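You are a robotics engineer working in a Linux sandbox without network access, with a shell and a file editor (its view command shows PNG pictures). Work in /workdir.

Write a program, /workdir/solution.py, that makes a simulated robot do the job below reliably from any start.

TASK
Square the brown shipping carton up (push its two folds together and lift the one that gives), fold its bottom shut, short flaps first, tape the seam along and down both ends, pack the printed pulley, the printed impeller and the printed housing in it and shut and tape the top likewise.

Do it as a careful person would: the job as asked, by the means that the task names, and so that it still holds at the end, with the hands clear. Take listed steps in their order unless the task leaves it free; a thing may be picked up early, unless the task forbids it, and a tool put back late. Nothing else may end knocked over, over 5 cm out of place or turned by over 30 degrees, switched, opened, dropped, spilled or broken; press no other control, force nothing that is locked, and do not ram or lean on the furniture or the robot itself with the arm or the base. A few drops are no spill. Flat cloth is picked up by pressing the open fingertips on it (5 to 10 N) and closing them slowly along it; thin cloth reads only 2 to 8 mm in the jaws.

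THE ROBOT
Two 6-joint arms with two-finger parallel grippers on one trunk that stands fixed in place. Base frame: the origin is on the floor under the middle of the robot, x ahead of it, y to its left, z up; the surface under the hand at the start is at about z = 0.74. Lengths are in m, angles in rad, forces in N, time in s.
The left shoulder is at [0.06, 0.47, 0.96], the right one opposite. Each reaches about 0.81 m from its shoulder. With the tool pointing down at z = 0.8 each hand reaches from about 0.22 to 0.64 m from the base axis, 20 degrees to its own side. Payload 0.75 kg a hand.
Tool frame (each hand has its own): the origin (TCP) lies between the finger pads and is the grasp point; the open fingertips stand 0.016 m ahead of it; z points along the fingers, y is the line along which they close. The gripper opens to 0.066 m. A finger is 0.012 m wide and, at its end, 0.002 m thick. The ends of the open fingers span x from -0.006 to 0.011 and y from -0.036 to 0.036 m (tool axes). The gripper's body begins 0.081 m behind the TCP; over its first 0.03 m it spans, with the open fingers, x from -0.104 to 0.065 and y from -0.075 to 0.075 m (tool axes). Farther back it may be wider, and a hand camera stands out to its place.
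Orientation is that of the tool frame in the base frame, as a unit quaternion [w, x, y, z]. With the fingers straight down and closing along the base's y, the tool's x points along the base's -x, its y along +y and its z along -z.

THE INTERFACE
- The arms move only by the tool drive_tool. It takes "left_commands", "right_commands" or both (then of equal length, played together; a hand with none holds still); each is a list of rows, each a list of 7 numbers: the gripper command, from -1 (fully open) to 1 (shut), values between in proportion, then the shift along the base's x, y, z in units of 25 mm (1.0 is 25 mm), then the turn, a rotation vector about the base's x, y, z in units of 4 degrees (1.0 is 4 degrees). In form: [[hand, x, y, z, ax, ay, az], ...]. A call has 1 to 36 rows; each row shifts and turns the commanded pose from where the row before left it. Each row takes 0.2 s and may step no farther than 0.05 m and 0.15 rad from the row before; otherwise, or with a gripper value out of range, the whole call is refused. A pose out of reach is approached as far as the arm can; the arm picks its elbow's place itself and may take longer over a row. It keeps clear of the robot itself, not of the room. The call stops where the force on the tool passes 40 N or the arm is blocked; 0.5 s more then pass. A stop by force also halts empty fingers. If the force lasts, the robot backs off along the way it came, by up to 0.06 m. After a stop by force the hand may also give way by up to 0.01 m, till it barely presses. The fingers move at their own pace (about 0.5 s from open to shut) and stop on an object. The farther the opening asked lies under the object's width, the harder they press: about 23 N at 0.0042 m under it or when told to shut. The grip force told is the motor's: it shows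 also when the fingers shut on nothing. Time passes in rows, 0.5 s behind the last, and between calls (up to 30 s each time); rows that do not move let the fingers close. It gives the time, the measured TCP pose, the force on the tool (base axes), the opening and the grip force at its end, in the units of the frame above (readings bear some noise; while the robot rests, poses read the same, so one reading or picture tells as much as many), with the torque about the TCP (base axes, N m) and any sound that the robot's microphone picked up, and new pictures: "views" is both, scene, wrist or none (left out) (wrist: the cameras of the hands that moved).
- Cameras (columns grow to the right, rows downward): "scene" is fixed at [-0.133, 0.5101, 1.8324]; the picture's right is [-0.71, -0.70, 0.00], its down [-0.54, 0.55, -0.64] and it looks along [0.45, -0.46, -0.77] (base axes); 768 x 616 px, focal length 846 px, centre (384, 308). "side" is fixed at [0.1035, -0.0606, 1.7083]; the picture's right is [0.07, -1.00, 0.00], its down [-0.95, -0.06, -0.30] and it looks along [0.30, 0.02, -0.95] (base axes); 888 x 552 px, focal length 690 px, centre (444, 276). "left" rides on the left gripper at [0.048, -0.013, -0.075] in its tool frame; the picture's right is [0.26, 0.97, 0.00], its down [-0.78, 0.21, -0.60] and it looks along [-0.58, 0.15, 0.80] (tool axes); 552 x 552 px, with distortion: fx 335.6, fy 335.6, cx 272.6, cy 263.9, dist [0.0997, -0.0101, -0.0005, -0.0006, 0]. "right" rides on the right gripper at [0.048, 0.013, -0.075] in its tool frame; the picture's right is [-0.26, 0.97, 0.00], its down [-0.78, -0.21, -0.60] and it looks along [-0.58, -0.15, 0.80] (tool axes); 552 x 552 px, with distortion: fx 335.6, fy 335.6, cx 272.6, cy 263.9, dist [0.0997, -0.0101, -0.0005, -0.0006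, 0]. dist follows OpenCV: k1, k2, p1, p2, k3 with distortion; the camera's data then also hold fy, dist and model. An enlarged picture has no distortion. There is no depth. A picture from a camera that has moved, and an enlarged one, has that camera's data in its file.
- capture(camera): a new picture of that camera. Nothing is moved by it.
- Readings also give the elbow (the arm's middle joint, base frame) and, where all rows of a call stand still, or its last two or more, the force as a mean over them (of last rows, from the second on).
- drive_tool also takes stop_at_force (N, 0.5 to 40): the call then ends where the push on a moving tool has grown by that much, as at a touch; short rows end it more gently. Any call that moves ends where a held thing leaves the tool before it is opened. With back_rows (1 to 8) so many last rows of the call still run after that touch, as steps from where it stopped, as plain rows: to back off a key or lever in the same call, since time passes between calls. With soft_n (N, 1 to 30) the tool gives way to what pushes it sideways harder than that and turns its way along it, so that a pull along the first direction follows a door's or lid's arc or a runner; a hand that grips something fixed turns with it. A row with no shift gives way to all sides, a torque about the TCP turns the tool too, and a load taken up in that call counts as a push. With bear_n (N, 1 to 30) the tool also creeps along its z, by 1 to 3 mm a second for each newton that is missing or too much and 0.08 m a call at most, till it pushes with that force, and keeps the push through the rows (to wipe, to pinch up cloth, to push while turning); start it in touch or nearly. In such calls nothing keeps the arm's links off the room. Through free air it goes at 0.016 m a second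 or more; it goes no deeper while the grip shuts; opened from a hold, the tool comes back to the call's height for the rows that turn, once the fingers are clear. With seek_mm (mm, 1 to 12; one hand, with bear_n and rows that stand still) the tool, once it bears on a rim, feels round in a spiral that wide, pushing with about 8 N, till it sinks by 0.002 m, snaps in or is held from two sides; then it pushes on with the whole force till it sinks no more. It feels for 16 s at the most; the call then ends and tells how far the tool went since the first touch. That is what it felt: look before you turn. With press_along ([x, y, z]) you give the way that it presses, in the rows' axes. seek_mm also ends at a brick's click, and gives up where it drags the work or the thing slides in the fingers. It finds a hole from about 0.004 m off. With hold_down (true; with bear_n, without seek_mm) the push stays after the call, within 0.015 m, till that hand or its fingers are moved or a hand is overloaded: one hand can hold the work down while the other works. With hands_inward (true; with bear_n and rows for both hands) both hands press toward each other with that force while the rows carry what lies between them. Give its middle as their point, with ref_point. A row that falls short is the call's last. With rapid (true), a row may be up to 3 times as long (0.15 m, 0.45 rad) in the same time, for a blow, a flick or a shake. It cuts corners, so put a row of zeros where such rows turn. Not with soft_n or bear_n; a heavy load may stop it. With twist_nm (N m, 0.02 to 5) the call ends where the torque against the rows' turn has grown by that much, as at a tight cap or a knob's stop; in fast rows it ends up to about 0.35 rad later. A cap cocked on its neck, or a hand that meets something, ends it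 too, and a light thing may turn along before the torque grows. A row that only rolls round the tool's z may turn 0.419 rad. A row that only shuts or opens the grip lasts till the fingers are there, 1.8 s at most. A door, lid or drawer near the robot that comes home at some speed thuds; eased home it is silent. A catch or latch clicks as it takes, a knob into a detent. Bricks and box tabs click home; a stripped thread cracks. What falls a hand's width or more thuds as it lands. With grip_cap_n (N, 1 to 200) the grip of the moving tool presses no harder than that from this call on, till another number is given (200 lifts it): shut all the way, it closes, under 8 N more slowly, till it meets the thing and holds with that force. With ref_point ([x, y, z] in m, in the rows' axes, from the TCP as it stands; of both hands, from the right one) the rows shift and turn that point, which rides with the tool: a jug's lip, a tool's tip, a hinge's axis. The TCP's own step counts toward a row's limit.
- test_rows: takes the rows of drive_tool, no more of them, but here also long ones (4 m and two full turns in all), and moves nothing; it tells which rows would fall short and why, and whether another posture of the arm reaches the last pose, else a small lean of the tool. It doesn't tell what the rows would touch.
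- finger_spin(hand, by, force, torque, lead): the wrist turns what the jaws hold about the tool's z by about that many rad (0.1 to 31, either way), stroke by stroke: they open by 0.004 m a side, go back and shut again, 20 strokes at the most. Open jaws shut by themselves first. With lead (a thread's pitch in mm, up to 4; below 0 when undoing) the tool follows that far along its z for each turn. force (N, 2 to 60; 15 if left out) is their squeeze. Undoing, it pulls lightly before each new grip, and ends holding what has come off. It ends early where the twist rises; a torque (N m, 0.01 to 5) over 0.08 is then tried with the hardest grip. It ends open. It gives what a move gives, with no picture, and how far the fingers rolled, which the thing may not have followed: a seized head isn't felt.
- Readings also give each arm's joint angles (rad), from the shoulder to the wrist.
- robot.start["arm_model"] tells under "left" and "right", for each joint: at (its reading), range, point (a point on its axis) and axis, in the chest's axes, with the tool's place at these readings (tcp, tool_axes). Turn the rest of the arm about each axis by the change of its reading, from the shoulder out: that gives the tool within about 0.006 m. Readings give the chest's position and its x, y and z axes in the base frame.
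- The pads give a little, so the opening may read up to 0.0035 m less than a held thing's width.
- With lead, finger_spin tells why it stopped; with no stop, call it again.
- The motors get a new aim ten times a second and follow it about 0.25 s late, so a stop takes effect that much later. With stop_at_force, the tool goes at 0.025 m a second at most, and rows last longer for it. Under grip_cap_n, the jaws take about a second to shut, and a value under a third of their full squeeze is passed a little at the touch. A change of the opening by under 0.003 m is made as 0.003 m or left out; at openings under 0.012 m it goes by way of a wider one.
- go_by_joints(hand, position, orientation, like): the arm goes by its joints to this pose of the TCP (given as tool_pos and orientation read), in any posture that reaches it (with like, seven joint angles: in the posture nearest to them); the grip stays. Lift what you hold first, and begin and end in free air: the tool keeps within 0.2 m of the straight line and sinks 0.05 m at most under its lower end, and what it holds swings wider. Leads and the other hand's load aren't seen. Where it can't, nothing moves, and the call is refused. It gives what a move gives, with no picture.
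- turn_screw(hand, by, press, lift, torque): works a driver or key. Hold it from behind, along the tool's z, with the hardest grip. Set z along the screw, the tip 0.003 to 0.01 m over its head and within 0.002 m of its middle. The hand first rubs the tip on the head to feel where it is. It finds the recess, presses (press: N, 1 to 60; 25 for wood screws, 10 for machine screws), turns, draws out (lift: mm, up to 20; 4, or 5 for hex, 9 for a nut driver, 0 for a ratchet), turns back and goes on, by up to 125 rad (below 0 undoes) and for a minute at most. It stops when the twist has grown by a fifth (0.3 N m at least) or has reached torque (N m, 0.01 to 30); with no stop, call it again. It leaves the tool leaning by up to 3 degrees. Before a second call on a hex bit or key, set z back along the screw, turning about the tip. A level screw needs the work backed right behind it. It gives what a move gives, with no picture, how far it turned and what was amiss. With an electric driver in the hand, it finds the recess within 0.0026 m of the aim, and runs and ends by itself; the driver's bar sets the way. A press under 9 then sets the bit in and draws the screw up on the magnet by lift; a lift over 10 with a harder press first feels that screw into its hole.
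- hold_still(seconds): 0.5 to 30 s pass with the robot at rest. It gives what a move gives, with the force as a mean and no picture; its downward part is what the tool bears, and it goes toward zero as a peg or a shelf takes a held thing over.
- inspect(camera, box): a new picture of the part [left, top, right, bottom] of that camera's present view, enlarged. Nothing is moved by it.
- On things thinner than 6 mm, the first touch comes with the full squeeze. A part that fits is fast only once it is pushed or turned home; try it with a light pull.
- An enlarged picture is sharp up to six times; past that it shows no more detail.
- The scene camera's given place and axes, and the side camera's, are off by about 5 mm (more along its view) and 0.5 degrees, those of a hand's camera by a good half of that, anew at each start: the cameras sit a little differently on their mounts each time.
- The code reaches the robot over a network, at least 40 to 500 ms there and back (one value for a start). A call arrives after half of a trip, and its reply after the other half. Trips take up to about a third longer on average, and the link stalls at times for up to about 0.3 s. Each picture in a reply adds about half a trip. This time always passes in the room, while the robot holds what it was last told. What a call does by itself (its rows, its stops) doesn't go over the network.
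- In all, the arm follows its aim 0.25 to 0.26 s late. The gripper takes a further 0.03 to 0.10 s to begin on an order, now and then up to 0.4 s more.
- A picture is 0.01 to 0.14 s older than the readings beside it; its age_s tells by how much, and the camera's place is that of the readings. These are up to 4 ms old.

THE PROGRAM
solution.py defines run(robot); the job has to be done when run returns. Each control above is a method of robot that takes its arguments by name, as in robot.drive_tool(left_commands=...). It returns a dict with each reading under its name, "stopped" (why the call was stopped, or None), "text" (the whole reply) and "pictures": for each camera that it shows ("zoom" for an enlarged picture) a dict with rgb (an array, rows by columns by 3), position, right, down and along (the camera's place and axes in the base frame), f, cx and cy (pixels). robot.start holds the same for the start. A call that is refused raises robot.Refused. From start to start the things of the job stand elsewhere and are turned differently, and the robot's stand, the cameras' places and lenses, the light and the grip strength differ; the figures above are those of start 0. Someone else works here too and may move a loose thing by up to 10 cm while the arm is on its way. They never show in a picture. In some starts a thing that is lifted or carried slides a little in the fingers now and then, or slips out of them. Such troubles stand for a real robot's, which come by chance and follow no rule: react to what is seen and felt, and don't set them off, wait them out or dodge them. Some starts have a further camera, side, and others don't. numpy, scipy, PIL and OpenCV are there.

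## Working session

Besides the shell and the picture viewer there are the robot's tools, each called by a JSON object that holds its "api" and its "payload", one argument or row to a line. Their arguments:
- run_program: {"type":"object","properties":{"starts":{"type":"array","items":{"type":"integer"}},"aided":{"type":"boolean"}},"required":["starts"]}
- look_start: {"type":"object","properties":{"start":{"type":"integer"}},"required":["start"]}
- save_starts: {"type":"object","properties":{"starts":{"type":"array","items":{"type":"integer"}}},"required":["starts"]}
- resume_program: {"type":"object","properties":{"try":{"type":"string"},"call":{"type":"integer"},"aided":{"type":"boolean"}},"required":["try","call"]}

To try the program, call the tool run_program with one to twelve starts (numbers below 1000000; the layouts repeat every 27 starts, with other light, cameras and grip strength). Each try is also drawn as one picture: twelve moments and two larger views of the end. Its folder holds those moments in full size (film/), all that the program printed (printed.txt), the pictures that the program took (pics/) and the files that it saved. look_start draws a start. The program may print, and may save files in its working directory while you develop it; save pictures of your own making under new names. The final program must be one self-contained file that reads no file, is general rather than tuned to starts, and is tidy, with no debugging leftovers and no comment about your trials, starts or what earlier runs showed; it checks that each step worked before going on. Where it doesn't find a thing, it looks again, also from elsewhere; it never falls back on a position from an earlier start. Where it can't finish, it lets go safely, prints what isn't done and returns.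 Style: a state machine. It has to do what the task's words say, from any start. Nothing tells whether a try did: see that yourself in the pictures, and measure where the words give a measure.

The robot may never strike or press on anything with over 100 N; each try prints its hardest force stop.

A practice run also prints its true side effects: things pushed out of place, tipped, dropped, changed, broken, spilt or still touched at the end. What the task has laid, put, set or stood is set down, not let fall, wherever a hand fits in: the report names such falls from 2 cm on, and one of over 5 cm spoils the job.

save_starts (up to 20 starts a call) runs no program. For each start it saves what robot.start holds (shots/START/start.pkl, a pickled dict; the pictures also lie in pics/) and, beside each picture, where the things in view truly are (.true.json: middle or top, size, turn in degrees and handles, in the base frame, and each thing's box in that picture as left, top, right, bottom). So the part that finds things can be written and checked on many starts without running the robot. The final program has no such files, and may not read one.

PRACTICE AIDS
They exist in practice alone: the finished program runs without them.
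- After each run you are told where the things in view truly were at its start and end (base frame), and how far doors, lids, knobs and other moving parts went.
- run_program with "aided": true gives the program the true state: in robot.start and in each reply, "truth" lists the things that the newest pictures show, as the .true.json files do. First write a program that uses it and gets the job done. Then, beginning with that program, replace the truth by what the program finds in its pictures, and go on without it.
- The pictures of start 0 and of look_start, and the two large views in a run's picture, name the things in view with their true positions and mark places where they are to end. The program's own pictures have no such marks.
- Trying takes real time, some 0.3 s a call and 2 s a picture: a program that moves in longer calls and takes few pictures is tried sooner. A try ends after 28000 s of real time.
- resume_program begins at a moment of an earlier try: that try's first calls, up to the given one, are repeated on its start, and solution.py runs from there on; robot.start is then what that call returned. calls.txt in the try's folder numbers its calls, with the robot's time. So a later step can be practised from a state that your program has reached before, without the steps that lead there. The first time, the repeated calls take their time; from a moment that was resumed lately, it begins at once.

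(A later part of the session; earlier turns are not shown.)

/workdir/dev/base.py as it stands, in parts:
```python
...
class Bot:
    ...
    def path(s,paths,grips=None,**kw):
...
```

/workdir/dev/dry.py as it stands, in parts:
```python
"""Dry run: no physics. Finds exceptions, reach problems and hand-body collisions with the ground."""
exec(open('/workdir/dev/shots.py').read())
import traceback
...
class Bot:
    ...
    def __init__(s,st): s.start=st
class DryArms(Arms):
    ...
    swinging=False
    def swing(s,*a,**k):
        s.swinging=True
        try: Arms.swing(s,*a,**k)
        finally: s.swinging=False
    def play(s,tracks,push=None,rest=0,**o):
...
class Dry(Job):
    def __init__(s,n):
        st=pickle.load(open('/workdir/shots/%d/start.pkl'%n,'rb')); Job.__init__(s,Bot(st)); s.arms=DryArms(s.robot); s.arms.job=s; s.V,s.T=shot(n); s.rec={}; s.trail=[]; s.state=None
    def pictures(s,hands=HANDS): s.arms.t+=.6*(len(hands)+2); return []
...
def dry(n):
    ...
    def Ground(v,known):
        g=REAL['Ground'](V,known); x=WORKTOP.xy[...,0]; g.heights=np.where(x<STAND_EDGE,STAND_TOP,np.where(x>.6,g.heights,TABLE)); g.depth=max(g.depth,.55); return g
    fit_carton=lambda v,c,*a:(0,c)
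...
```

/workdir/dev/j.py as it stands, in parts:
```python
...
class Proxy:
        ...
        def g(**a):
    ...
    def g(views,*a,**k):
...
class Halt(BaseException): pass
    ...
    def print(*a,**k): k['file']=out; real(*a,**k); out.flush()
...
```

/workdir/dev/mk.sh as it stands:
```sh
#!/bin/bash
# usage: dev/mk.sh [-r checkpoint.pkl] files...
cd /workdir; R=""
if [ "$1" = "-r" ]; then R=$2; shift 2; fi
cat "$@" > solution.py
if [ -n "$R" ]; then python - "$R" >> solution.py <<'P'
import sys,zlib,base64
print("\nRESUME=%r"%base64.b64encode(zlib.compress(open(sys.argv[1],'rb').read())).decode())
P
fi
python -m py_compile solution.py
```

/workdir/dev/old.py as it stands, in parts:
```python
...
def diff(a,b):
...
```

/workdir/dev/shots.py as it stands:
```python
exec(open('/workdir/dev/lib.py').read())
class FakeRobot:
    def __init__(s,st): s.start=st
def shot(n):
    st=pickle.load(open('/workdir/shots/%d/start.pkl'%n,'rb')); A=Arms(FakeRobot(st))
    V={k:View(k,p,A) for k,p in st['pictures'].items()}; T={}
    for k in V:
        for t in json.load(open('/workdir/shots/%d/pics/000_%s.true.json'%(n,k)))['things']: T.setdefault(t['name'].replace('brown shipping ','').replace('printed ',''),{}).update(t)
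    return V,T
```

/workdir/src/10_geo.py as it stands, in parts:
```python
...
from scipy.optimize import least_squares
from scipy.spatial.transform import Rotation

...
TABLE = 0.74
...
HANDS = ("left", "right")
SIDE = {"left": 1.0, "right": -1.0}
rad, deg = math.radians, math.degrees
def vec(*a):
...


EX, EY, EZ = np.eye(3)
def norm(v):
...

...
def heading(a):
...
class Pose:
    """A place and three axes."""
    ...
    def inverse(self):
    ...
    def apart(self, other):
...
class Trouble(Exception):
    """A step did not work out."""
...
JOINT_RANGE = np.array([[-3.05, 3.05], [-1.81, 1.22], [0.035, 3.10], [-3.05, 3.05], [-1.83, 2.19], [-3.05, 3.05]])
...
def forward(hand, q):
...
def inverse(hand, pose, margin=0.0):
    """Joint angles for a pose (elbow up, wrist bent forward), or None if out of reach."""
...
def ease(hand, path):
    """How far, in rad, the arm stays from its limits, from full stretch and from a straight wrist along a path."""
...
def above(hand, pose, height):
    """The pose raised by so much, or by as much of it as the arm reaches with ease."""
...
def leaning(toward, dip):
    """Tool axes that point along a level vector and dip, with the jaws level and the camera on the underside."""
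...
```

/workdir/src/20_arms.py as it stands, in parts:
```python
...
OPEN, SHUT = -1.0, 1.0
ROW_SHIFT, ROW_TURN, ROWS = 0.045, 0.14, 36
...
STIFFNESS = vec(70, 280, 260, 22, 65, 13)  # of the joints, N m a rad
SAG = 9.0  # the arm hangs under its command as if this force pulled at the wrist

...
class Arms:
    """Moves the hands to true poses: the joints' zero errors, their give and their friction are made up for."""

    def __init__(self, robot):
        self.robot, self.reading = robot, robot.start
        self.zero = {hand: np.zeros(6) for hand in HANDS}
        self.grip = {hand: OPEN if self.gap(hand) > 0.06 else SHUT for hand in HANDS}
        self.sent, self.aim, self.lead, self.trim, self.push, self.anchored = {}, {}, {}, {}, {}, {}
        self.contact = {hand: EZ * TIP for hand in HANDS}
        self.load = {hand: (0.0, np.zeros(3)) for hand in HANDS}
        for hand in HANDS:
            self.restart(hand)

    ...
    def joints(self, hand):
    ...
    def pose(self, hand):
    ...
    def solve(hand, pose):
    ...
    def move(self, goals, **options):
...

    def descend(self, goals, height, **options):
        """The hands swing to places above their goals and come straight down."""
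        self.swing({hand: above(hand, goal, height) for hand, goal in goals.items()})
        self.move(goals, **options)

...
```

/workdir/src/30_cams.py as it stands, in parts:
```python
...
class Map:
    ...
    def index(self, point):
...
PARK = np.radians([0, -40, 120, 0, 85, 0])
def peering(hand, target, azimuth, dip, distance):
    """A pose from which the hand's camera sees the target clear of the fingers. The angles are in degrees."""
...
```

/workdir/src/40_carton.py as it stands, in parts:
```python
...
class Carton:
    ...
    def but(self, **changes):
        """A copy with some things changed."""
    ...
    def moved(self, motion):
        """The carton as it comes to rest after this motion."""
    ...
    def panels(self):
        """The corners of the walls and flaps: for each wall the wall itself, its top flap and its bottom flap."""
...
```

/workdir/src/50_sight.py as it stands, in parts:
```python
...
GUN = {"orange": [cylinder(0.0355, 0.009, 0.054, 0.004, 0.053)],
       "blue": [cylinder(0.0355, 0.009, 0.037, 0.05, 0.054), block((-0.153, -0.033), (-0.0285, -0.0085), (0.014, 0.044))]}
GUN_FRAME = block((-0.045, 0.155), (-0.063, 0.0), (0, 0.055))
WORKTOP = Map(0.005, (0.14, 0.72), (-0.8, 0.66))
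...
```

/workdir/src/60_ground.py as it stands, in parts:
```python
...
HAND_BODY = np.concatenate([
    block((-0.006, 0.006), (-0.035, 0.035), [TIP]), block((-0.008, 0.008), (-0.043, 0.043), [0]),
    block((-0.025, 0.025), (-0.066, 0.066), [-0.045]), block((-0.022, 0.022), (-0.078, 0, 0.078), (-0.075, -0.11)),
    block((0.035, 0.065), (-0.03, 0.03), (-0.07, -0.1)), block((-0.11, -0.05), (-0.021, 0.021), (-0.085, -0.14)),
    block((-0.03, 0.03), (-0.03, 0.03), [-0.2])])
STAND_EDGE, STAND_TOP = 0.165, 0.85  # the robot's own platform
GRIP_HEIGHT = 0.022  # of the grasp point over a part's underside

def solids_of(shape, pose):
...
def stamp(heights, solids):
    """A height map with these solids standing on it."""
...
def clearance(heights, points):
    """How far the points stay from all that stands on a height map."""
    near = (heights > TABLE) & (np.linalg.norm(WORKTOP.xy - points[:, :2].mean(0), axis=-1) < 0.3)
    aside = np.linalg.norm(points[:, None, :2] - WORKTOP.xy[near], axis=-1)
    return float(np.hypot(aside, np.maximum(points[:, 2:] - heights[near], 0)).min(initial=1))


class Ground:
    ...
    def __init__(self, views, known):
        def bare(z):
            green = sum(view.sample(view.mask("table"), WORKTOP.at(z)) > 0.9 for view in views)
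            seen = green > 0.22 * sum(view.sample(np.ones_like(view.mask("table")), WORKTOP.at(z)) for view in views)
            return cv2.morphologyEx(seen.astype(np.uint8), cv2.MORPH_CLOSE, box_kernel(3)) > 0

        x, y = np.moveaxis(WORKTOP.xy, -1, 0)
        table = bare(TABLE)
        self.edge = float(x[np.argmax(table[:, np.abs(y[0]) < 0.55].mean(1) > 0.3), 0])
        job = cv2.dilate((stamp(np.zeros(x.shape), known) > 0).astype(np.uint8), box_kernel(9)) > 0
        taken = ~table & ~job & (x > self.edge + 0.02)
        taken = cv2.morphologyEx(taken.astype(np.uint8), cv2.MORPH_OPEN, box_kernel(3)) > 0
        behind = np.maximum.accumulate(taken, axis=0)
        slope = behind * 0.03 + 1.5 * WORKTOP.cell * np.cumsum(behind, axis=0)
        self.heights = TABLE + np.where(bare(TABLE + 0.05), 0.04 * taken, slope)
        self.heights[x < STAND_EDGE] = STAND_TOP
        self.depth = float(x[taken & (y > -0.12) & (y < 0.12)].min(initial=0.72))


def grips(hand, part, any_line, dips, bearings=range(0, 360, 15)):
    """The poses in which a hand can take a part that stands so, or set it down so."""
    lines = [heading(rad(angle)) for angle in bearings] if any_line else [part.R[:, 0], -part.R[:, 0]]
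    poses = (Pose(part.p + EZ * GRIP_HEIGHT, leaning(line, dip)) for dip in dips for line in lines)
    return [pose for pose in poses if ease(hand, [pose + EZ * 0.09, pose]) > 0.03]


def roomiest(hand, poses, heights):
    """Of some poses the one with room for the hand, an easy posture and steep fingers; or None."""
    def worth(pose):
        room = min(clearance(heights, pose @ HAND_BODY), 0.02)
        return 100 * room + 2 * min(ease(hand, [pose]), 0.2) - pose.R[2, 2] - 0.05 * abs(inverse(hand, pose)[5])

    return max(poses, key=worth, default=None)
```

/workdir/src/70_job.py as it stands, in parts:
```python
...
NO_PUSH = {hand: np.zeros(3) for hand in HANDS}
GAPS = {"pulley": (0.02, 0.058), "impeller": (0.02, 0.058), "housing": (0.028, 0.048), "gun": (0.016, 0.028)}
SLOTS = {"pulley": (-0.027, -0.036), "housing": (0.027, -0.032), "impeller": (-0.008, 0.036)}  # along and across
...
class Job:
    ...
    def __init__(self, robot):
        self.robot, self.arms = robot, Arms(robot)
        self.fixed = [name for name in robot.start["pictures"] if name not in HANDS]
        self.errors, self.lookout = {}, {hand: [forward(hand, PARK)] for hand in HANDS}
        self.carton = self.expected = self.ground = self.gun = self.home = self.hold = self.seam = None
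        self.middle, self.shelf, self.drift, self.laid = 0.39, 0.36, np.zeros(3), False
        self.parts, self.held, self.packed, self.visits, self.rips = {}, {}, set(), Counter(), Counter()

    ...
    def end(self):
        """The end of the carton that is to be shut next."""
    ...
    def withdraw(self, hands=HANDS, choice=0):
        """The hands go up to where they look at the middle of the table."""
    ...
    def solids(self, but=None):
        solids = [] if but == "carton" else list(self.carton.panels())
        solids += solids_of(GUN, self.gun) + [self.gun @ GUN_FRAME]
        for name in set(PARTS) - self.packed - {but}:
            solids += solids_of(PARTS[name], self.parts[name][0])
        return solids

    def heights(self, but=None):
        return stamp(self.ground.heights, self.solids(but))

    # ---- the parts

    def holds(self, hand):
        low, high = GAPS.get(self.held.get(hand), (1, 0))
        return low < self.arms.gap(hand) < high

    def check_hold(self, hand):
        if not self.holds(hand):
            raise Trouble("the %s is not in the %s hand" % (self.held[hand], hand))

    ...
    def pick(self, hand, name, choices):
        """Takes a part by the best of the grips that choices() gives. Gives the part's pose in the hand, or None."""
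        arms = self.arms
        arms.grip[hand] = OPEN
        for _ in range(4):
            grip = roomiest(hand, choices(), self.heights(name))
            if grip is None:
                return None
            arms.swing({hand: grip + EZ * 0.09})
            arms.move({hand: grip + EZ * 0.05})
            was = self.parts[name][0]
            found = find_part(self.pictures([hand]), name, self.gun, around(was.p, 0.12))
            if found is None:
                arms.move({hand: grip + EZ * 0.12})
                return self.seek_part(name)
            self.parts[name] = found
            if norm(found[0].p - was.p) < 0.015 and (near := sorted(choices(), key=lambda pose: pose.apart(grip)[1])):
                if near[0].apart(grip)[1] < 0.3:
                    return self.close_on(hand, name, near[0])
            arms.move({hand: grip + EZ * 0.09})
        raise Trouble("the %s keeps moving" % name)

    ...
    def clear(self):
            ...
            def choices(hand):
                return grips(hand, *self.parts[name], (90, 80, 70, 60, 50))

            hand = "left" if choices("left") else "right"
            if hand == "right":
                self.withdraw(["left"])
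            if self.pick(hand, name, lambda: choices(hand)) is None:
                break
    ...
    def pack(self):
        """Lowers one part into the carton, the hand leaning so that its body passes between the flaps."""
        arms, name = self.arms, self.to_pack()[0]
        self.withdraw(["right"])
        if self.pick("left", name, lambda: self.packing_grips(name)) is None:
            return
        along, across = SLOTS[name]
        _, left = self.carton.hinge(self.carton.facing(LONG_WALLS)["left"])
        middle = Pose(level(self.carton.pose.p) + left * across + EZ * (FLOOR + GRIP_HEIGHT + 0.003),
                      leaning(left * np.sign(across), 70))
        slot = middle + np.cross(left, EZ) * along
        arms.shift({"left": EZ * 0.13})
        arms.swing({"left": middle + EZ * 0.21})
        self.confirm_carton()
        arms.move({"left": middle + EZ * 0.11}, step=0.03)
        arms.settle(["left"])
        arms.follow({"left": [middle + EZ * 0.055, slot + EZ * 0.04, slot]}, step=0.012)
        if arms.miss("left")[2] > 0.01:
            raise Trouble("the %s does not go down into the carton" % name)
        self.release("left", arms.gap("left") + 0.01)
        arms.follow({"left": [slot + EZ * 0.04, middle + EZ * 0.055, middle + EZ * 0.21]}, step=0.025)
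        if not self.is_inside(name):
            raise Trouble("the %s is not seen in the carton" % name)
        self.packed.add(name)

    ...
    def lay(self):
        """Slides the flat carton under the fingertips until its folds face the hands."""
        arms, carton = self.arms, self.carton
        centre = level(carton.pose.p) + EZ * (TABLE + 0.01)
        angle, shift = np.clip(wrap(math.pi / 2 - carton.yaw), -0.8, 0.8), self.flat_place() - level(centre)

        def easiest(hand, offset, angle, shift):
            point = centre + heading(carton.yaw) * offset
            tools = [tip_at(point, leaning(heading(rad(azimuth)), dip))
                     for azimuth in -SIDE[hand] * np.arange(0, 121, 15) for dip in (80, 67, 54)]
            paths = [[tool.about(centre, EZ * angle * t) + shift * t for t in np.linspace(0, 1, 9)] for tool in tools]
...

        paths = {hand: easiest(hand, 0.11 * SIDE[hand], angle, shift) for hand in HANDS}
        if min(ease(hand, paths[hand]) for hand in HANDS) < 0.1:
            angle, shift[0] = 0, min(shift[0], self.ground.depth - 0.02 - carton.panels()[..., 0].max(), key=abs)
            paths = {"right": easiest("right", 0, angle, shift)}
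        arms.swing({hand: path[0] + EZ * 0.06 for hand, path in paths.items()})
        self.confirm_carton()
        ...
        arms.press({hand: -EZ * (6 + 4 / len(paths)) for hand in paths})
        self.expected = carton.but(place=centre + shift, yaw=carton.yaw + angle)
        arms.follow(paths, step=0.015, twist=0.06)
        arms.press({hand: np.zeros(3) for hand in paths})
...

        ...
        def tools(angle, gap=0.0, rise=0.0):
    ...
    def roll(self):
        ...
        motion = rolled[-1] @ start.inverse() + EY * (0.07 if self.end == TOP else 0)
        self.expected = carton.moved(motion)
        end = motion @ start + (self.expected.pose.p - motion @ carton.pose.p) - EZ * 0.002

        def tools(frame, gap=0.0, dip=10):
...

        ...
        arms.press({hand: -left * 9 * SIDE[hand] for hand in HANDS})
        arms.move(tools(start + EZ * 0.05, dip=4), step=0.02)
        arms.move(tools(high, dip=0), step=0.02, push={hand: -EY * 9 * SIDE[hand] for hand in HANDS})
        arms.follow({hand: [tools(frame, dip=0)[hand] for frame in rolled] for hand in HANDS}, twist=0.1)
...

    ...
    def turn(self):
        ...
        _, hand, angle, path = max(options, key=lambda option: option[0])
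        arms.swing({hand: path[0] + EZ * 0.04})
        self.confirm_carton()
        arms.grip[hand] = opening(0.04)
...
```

View /tmp/o.png

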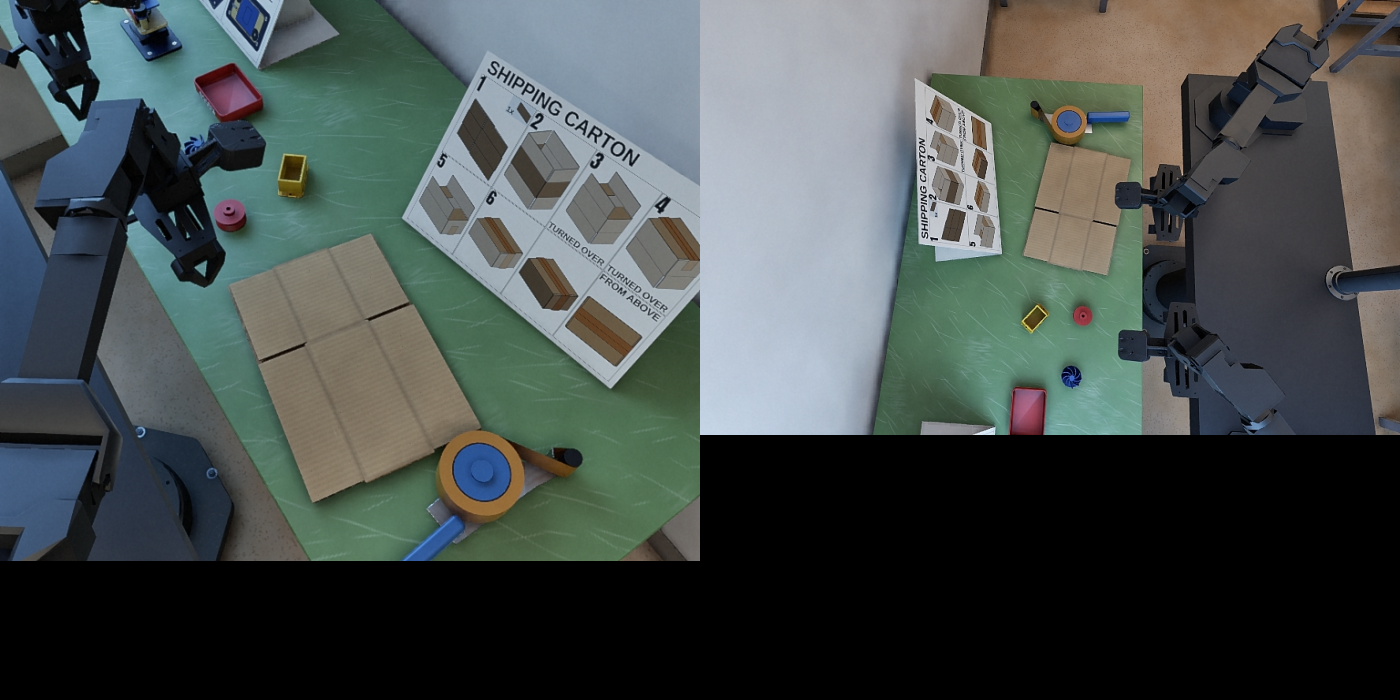

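```bash
cd /workdir; cat > dev/ed.py <<'E'
G,A,K,C,S,R,J=['/workdir/src/%s.py'%x for x in('10_geo','20_arms','30_cams','40_carton','50_sight','60_ground','70_job')]
def sub(f,a,b,n=1):
    s=open(f).read(); assert s.count(a)>=1,('missing',f,a); assert n==0 or s.count(a)==n,(f,a,s.count(a)); open(f,'w').write(s.replace(a,b))
def span(f,a,b,new):
    s=open(f).read(); i=s.index(a); j=s.index(b,i) if b else len(s); open(f,'w').write(s[:i]+new+s[j:])
E
python - <<'E'
exec(open('/workdir/dev/ed.py').read())
span(A,"    def swing(","    def descend(",'''    def route(self, hand, end, others):
        """Joint angles for each row up to the end. The arm arches up or outward where it would pass near things."""
        start, crowding, ts = self.aim[hand], self.crowding(hand, others), np.linspace(0, 1, 21)[:, None]
        options = []
        for arch in ARCHES:
            way = np.clip(start + ts * (end - start) - np.sin(ts * math.pi) * arch, *JOINT_RANGE.T)
            poses = [forward(hand, q) for q in way]
            options.append((crowding(poses[1:-1]), 0.01 * norm(arch), way, poses))
            if options[-1][0] < 0.001:
                break
        *_, way, poses = min(options, key=lambda option: option[0] + option[1])
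        spans = np.array([a.apart(b) for a, b in zip(poses, poses[1:])]) / (ROW_SHIFT, ROW_TURN)
        cost = np.cumsum([0, *np.maximum(spans.max(1), np.abs(np.diff(way, axis=0)).max(1) / 0.2 + 1e-6)])
        marks = np.linspace(0, cost[-1], math.ceil(cost[-1]) + 1)[1:]
        return list(np.column_stack([np.interp(marks, cost, angles) for angles in way.T]))

    def swing(self, goals, **options):
        """The hands go to poses, or to joint angles, by their joints."""
        self.play({hand: self.route(hand, self.solve(hand, goal) if isinstance(goal, Pose) else goal, set(HANDS) - set(goals))
                   for hand, goal in goals.items()}, **options)

''')
sub(A,'''SAG = 9.0''','''ARCHES = [vec(out, up, 0, 0, 0, 0) for out, up in  # of the waist and the shoulder
          ((0, 0), (0, 0.12), (0.12, 0), (0.1, 0.12), (0, 0.25), (0.25, 0), (0.2, 0.25), (0, 0.4), (0.3, 0.4))]
SAG = 9.0''')
sub(A,'''    def __init__(self, robot):
        self.robot, self.reading = robot, robot.start
''','''    def __init__(self, robot, crowding):
        self.robot, self.reading, self.crowding = robot, robot.start, crowding
''')
sub(J,"Arms(robot)","Arms(robot, self.crowding)")
sub(J,'''    # ---- the parts
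''','''    def crowding(self, hand, others):
        """A measure of how near a list of poses brings the hand and its load to things and to other hands."""
        heights = self.heights(self.held.get(hand)) if self.ground else BARE
        heights = stamp(heights, self.expected.panels() if self.expected else [])
        body = HAND_BODY
        if self.held.get(hand) == "gun":
            body = np.concatenate([body, self.hold.inverse() @ GUN_FRAME])
        hands = np.concatenate([self.arms.goal(other) @ HAND_BODY for other in others] + [np.zeros((1, 3))])

        def room(points):
            return min(clearance(heights, points), points[:, 2].min() - TABLE, cdist(points, hands).min() - 0.025)

        return lambda poses: sum(max(0.035 - room(pose @ body), 0) for pose in poses)

    def alone(self, hand, goal):
        """One hand swings to its goal while the other gets out of the way."""
        self.arms.swing({**{other: PARK for other in HANDS}, hand: goal})

    # ---- the parts
''')
sub(G,"from scipy.spatial.transform","from scipy.spatial.distance import cdist\nfrom scipy.spatial.transform")
sub(R,"GRIP_HEIGHT = 0.022","BARE = np.where(WORKTOP.xy[..., 0] < STAND_EDGE, STAND_TOP, TABLE)\nGRIP_HEIGHT = 0.022")
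sub(R,'''    aside = np.linalg.norm(points[:, None, :2] - WORKTOP.xy[near], axis=-1)
''','''    near &= heights > points[:, 2].min() - 0.06
    aside = cdist(points[:, :2], WORKTOP.xy[near])
''')
sub(R,"np.maximum(points[:, 2:] - heights[near], 0)).min(initial=1))","np.maximum(points[:, 2:] - heights[near], 0)).min(initial=0.06))")
sub(R,"    \"\"\"How far the points stay from all that stands on a height map.\"\"\"","    \"\"\"How far, up to 6 cm, the points stay from all that stands on a height map.\"\"\"")
sub(R,'''        self.heights = TABLE + np.where(bare(TABLE + 0.05), 0.04 * taken, slope)
        self.heights[x < STAND_EDGE] = STAND_TOP
''','''        self.heights = np.maximum(TABLE + np.where(bare(TABLE + 0.05), 0.04 * taken, slope), BARE)
''')
sub(R,'''        taken = ~table & ~job & (x > self.edge + 0.02)
''','''        end = y[0, np.argmax(table.mean(0) > 0.1)]
        taken = ~table & ~job & (x > self.edge + 0.02) & (y > end + 0.03)
''')
span(R,"def grips(","def roomiest(",'''def grips(hand, part, any_line, dips, skew=0):
    """The poses in which a hand can take a part that stands so, or set it down so."""
    angles = range(0, 360, 15) if any_line else {skew, -skew, 180 + skew, 180 - skew}
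    poses = (Pose(part.p + EZ * GRIP_HEIGHT, leaning(part.R @ heading(rad(angle)), dip)) for dip in dips for angle in angles)
    return [pose for pose in poses if ease(hand, [pose + EZ * 0.09, pose]) > 0.03]


''')
sub(J,'''                return grips(hand, *self.parts[name], (90, 80, 70, 60, 50))

            hand = "left" if choices("left") else "right"
            if hand == "right":
                self.withdraw(["left"])
''','''                tries = (grips(hand, *self.parts[name], (90, 80, 70, 60, 50), skew) for skew in (0, 15, 30))
                return next(filter(None, tries), [])

            hand = "left" if choices("left") else "right"
''')
sub(J,'"housing": (0.028, 0.048)','"housing": (0.028, 0.054)')
sub(J,'''            arms.swing({hand: grip + EZ * 0.09})
''','''            self.alone(hand, grip + EZ * 0.09)
''')
sub(J,'''        self.withdraw(["right"])
        if self.pick("left"''','''        if self.pick("left"''')
sub(J,"        arms.swing({hand: path[0] + EZ * 0.04})\n","        self.alone(hand, above(hand, path[0], 0.04))\n")
sub(J,"        arms.swing({hand: path[0] + EZ * 0.06 for hand, path in paths.items()})","        arms.swing({hand: paths[hand][0] + EZ * 0.06 if hand in paths else PARK for hand in HANDS})")
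sub(J,'''        solids += solids_of(GUN, self.gun) + [self.gun @ GUN_FRAME]
''','''        solids += [] if but == "gun" else solids_of(GUN, self.gun) + [self.gun @ GUN_FRAME]
''')
sub('/workdir/dev/dry.py',"DryArms(s.robot)","DryArms(s.robot,s.crowding)")
sub('/workdir/dev/shots.py',"Arms(FakeRobot(st))","Arms(FakeRobot(st),None)")
sub('/workdir/dev/dry.py',"np.where(x>.6,g.heights,TABLE)","np.where((x>.6)&(WORKTOP.xy[...,1]>-.4),g.heights,TABLE)")
E
export OMP_NUM_THREADS=1; time (python dev/dry.py 0 6 15 24 >/tmp/a & python dev/dry.py 17 22 19 14 > /tmp/b; wait); cat /tmp/a /tmp/b | grep -v "^-- .* shut"
```

```text
t=827 mid 0.395 shelf 0.34 edge 0.24 depth 0.63 clear lay .. pack pack pack ..
   tape_seam2 {'q5': 0.259}
t=860 mid 0.395 shelf 0.34 edge 0.24 depth 0.71 clear clear lay .. pack pack pack ..
   lay {'hands': 0.009}
   roll {'swing': 0.022}
   fold_long {'swing': 0.024}
   tape_seam2 {'q5': 0.259}
t=823 mid 0.395 shelf 0.34 edge 0.19 depth 0.65 clear lay .. pack pack pack ..
   roll {'swing': 0.024}
   tape_seam2 {'q5': 0.259}
t=853 mid 0.395 shelf 0.34 edge 0.30 depth 0.72 clear clear lay .. pack pack pack ..
   roll {'swing': 0.022}
   take_gun {'hands': 0.008}
   tape_seam2 {'q5': 0.259}
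-- 17 lay: the right hand cannot reach [0.534 0.008 0.763]
The carton is packed and taped shut.
t=831 mid 0.395 shelf 0.45 edge 0.30 depth 0.72 clear lay lay .. pack pack pack ..
   roll {'swing': 0.001}
   take_gun {'hands': 0.011}
   tape_seam2 {'q5': 0.259}
t=860 mid 0.395 shelf 0.34 edge 0.20 depth 0.66 clear clear lay .. pack pack pack ..
   lay {'hands': 0.004}
   roll {'swing': 0.022}
   fold_long {'swing': 0.024}
   tape_seam2 {'q5': 0.259}
t=805 mid 0.395 shelf 0.38 edge 0.23 depth 0.68 clear lay .. pack pack pack ..
   roll {'swing': 0.0}
   tape_seam2 {'q5': 0.259}
t=814 mid 0.395 shelf 0.35 edge 0.24 depth 0.65 clear lay .. pack pack pack ..
   roll {'swing': 0.0}
   take_gun {'hands': 0.013}
   tape_seam2 {'q5': 0.259}
real	0m30.222s
user	0m58.168s
sys	0m0.498s
```

```bash
cd /workdir; cat > /tmp/t6.py <<'E'
import sys; argv=sys.argv[1:]; __name__='x'
exec(open('/workdir/dev/dry.py').read())
old=DryArms.play
def play(s,tracks,push=None,rest=0,**o):
    J=s.job; n=max(map(len,tracks.values())); g=[]
    for i in range(n):
        P={h:forward(h,tracks[h][min(i,len(tracks[h])-1)] if h in tracks else s.aim[h]) for h in HANDS}
        g.append((cdist(P['left']@HAND_BODY,P['right']@HAND_BODY).min(),i,P['left'].p,P['right'].p))
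    m=min(g,key=lambda x:x[0])
    if m[0]<.03 and J.state!='fold_long': print('   ',J.state,[(f.name,f.lineno) for f in traceback.extract_stack()[-5:-1]],'gap %.3f row %d/%d'%(m[0],m[1],n),m[2],m[3])
    old(s,tracks,push,rest,**o)
DryArms.play=play
for n in map(int,argv): J=dry(n)
E
export OMP_NUM_THREADS=1; python /tmp/t6.py 22 24 | cut -c1-220 | grep gap
```

```text
-- 22     lay [('wrapped', 73), ('lay', 410), ('swing', 25), ('swing', 174)] gap 0.004 row 11/19 [ 0.286 -0.176  0.823] [ 0.287 -0.307  0.857]
    tape_far_wall [('tape_far_wall', 764), ('tape_wall', 754), ('lead_roller', 742), ('follow', 148)] gap 0.030 row 3/4 [ 0.334 -0.045  0.936] [ 0.483 -0.04   1.048]
    tape_far_wall [('tape_far_wall', 764), ('tape_wall', 755), ('lead_roller', 742), ('follow', 148)] gap 0.024 row 2/5 [ 0.334 -0.045  0.936] [ 0.465 -0.04   1.048]
    tape_far_wall [('tape_far_wall', 764), ('tape_wall', 757), ('lead_roller', 742), ('follow', 148)] gap 0.024 row 0/1 [ 0.334 -0.045  0.936] [ 0.465 -0.04   1.048]
    tape_far_wall [('tape_far_wall', 764), ('tape_wall', 757), ('lead_roller', 742), ('follow', 148)] gap 0.027 row 0/2 [ 0.334 -0.045  0.936] [ 0.465 -0.04   1.054]
    tape_far_wall [('tape_far_wall', 764), ('tape_wall', 755), ('lead_roller', 742), ('follow', 148)] gap 0.025 row 2/5 [ 0.352 -0.045  0.863] [ 0.49  -0.04   0.975]
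    tape_far_wall [('tape_far_wall', 764), ('tape_wall', 757), ('lead_roller', 742), ('follow', 148)] gap 0.025 row 0/1 [ 0.352 -0.045  0.863] [ 0.49  -0.04   0.975]
-- 24     lay [('wrapped', 73), ('lay', 410), ('swing', 25), ('swing', 174)] gap 0.018 row 6/16 [ 0.425 -0.015  0.913] [ 0.332 -0.137  0.943]
    take_gun [('grip_gun', 669), ('peer', 135), ('swing', 25), ('swing', 174)] gap 0.008 row 0/15 [ 0.344 -0.045  0.936] [ 0.213 -0.099  1.083]
    tape_far_wall [('tape_far_wall', 764), ('tape_wall', 754), ('lead_roller', 742), ('follow', 148)] gap 0.030 row 3/4 [ 0.344 -0.045  0.936] [ 0.493 -0.04   1.048]
    tape_far_wall [('tape_far_wall', 764), ('tape_wall', 755), ('lead_roller', 742), ('follow', 148)] gap 0.024 row 3/6 [ 0.344 -0.045  0.936] [ 0.475 -0.04   1.048]
    tape_far_wall [('tape_far_wall', 764), ('tape_wall', 757), ('lead_roller', 742), ('follow', 148)] gap 0.024 row 0/1 [ 0.344 -0.045  0.936] [ 0.475 -0.04   1.048]
    tape_far_wall [('tape_far_wall', 764), ('tape_wall', 757), ('lead_roller', 742), ('follow', 148)] gap 0.027 row 0/2 [ 0.344 -0.045  0.936] [ 0.475 -0.04   1.054]
    tape_far_wall [('tape_far_wall', 764), ('tape_wall', 755), ('lead_roller', 742), ('follow', 148)] gap 0.025 row 2/5 [ 0.352 -0.045  0.863] [ 0.49  -0.04   0.975]
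    tape_far_wall [('tape_far_wall', 764), ('tape_wall', 757), ('lead_roller', 742), ('follow', 148)] gap 0.025 row 0/1 [ 0.352 -0.045  0.863] [ 0.49  -0.04   0.975]
```

```bash
cd /workdir; python - <<'E'
exec(open('/workdir/dev/ed.py').read())
span(A,"    def route(","    def descend(",'''    def route(self, hand, goal, beside):
        """A way by the joints while the other hand takes the way beside it; it arches where it would pass near things."""
        start, end = self.aim[hand], self.solve(hand, goal) if isinstance(goal, Pose) else goal
        crowding, ts, options = self.crowding(hand), np.linspace(0, 1, len(beside))[:, None], []
        for arch in ARCHES:
            way = np.clip(start + ts * (end - start) - np.sin(ts * math.pi) * arch, *JOINT_RANGE.T)
            cost = sum(crowding(forward(hand, q), forward(OTHER[hand], other)) for q, other in zip(way[1:-1], beside[1:-1]))
            options.append((cost + 0.01 * norm(arch), way))
            if cost < 0.001 or norm(end - start) < 0.05:
                break
        return min(options, key=lambda option: option[0])[1]

    def swing(self, goals, **options):
        """The hands go to poses, or to joint angles, by their joints."""
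        ways, effort = {hand: np.tile(self.aim[hand], (21, 1)) for hand in HANDS}, np.full(20, 1e-6)
        for hand in list(goals) * len(goals):
            ways[hand] = self.route(hand, goals[hand], ways[OTHER[hand]])
        for hand in goals:
            poses = [forward(hand, q) for q in ways[hand]]
            spans = np.array([a.apart(b) for a, b in zip(poses, poses[1:])]) / (ROW_SHIFT, ROW_TURN)
            effort = np.column_stack([effort, spans, np.abs(np.diff(ways[hand], axis=0)) / 0.2]).max(1)
        spent = np.cumsum([0, *effort])
        marks = np.linspace(0, spent[-1], math.ceil(spent[-1]) + 1)[1:]
        self.play({hand: np.column_stack([np.interp(marks, spent, angles) for angles in ways[hand].T]) for hand in goals},
                  **options)

''')
sub(G,'SIDE = {"left": 1.0, "right": -1.0}','SIDE, OTHER = {"left": 1.0, "right": -1.0}, {"left": "right", "right": "left"}')
span(J,"    def crowding(","    def alone(",'''    def crowding(self, hand):
        """A measure of how near a pose brings the hand and its load to things, and to the other hand at its pose."""
        heights = self.heights(self.held.get(hand)) if self.ground else BARE
        heights = stamp(heights, self.expected.panels() if self.expected else [])
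        body = HAND_BODY
        if self.held.get(hand) == "gun":
            body = np.concatenate([body, self.hold.inverse() @ GUN_FRAME])

        def measure(pose, other):
            points = pose @ body
            room = min(clearance(heights, points), points[:, 2].min() - TABLE, cdist(points, other @ HAND_BODY).min() - 0.025)
            return max(0.035 - room, 0)

        return measure

''')
sub(J,"self.arms.swing({**{other: PARK for other in HANDS}, hand: goal})","self.arms.swing({hand: goal, OTHER[hand]: PARK})")
sub(J,'''        self.withdraw(["right"])
        shut =''','''        arms.grip["right"] = OPEN
        arms.swing({"right": peering("right", carton.pose.p, 90, 40, 0.45)})
        shut =''')
span(J,"        paths = {hand: easiest(hand, 0.11","        arms.swing({hand: paths[hand][0]",'''        def plans():
            yield {hand: easiest(hand, 0.11 * SIDE[hand], angle, shift) for hand in HANDS}
            room = self.ground.depth - 0.02 - carton.panels()[..., 0].max()
            for share, hand in itertools.product((1, 0.6, 0.3), HANDS):
                yield {hand: easiest(hand, 0, 0, np.minimum(shift, (room, 1, 1)) * share)}

        paths = next((plan for plan in plans() if min(map(ease, plan, plan.values())) > 0.1), None)
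        if paths is None:
            raise Trouble("the flat carton is out of reach")
''')
sub(J,"        self.expected = carton.but(place=centre + shift, yaw=carton.yaw + angle)\n","        self.expected, *_ = (carton.moved(path[-1] @ path[0].inverse()) for path in paths.values())\n")
sub(J,'''        self.expected = carton.moved(motion)
        end = motion @ start + (self.expected.pose.p - motion @ carton.pose.p) - EZ * 0.002
''','''        turned = carton.moved(motion)
        end = motion @ start + (turned.pose.p - motion @ carton.pose.p) - EZ * 0.002
''')
sub(J,'''        arms.move(tools(start + EZ * 0.05, dip=4), step=0.02)
''','''        self.expected = turned
        arms.move(tools(start + EZ * 0.05, dip=4), step=0.02)
''')
E
export OMP_NUM_THREADS=1; time (python dev/dry.py 0 1 2 3 4 5 6 7 8 9 10 11 12 13 >/tmp/a & python dev/dry.py 14 15 16 17 18 19 20 21 22 23 24 25 26 > /tmp/b; wait); cat /tmp/a /tmp/b | grep -v "tape_seam2 {'q5': 0.259}" | sed 's/The carton is packed and taped shut.//' | tr '\n' ' ' | sed 's/-- /\n/g; s/  */ /g; s/\.\. pack pack pack \.\.//g'
```

```text
0 t=827 mid 0.395 shelf 0.34 edge 0.24 depth 0.63 clear lay  
1 t=809 mid 0.395 shelf 0.34 edge 0.25 depth 0.71 clear lay  
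2 t=796 mid 0.395 shelf 0.34 edge 0.19 depth 0.63 clear lay  
3 t=816 mid 0.395 shelf 0.34 edge 0.23 depth 0.60 clear lay  
4 t=834 mid 0.395 shelf 0.34 edge 0.20 depth 0.64 clear lay  
5 t=826 mid 0.395 shelf 0.34 edge 0.19 depth 0.64 clear lay  
6 t=855 mid 0.395 shelf 0.34 edge 0.24 depth 0.71 clear clear lay  
7 t=832 mid 0.375 shelf 0.34 edge 0.21 depth 0.56 clear lay lay  
8 t=826 mid 0.395 shelf 0.34 edge 0.20 depth 0.62 clear lay  
9 t=827 mid 0.375 shelf 0.34 edge 0.19 depth 0.55 clear lay  tape_far_wall2 {'ground': 0.008} 
10 t=817 mid 0.395 shelf 0.34 edge 0.24 depth 0.63 clear lay  
11 t=818 mid 0.395 shelf 0.34 edge 0.17 depth 0.64 clear lay  
12 t=804 mid 0.395 shelf 0.39 edge 0.25 depth 0.72 clear lay  
13 t=809 mid 0.375 shelf 0.34 edge 0.14 depth 0.55 clear lay  
14 t=812 mid 0.395 shelf 0.35 edge 0.24 depth 0.65 clear lay  
15 t=823 mid 0.395 shelf 0.34 edge 0.19 depth 0.65 clear lay  
16 t=827 mid 0.375 shelf 0.34 edge 0.14 depth 0.55 clear lay  
17 t=823 mid 0.395 shelf 0.45 edge 0.30 depth 0.72 clear lay lay  
18 t=812 mid 0.395 shelf 0.34 edge 0.15 depth 0.63 clear lay  
19 t=805 mid 0.395 shelf 0.38 edge 0.23 depth 0.68 clear lay  
20 t=841 mid 0.395 shelf 0.34 edge 0.24 depth 0.60 clear lay lay  
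21 t=815 mid 0.395 shelf 0.41 edge 0.24 depth 0.60 clear lay  
22 t=856 mid 0.395 shelf 0.34 edge 0.20 depth 0.66 clear clear lay  
23 t=845 mid 0.395 shelf 0.34 edge 0.19 depth 0.60 clear lay lay  
24 t=850 mid 0.395 shelf 0.34 edge 0.30 depth 0.72 clear clear lay  
25 t=820 mid 0.395 shelf 0.34 edge 0.24 depth 0.63 clear lay  
26 t=799 mid 0.395 shelf 0.34 edge 0.24 depth 0.63 clear lay  
real	2m4.638s
user	3m56.063s
sys	0m0.634s
```

```bash
cd /workdir; sed -i "s/if not callable(v)/if not callable(v)/" dev/j.py; grep -n "callable" dev/j.py | cut -c1-160; dev/mk.sh src/*.py dev/j.py
```

```text
23:    if isinstance(o,dict): return {k:freeze(v) for k,v in o.items() if k not in('pictures','truth') and not callable(v)}
```

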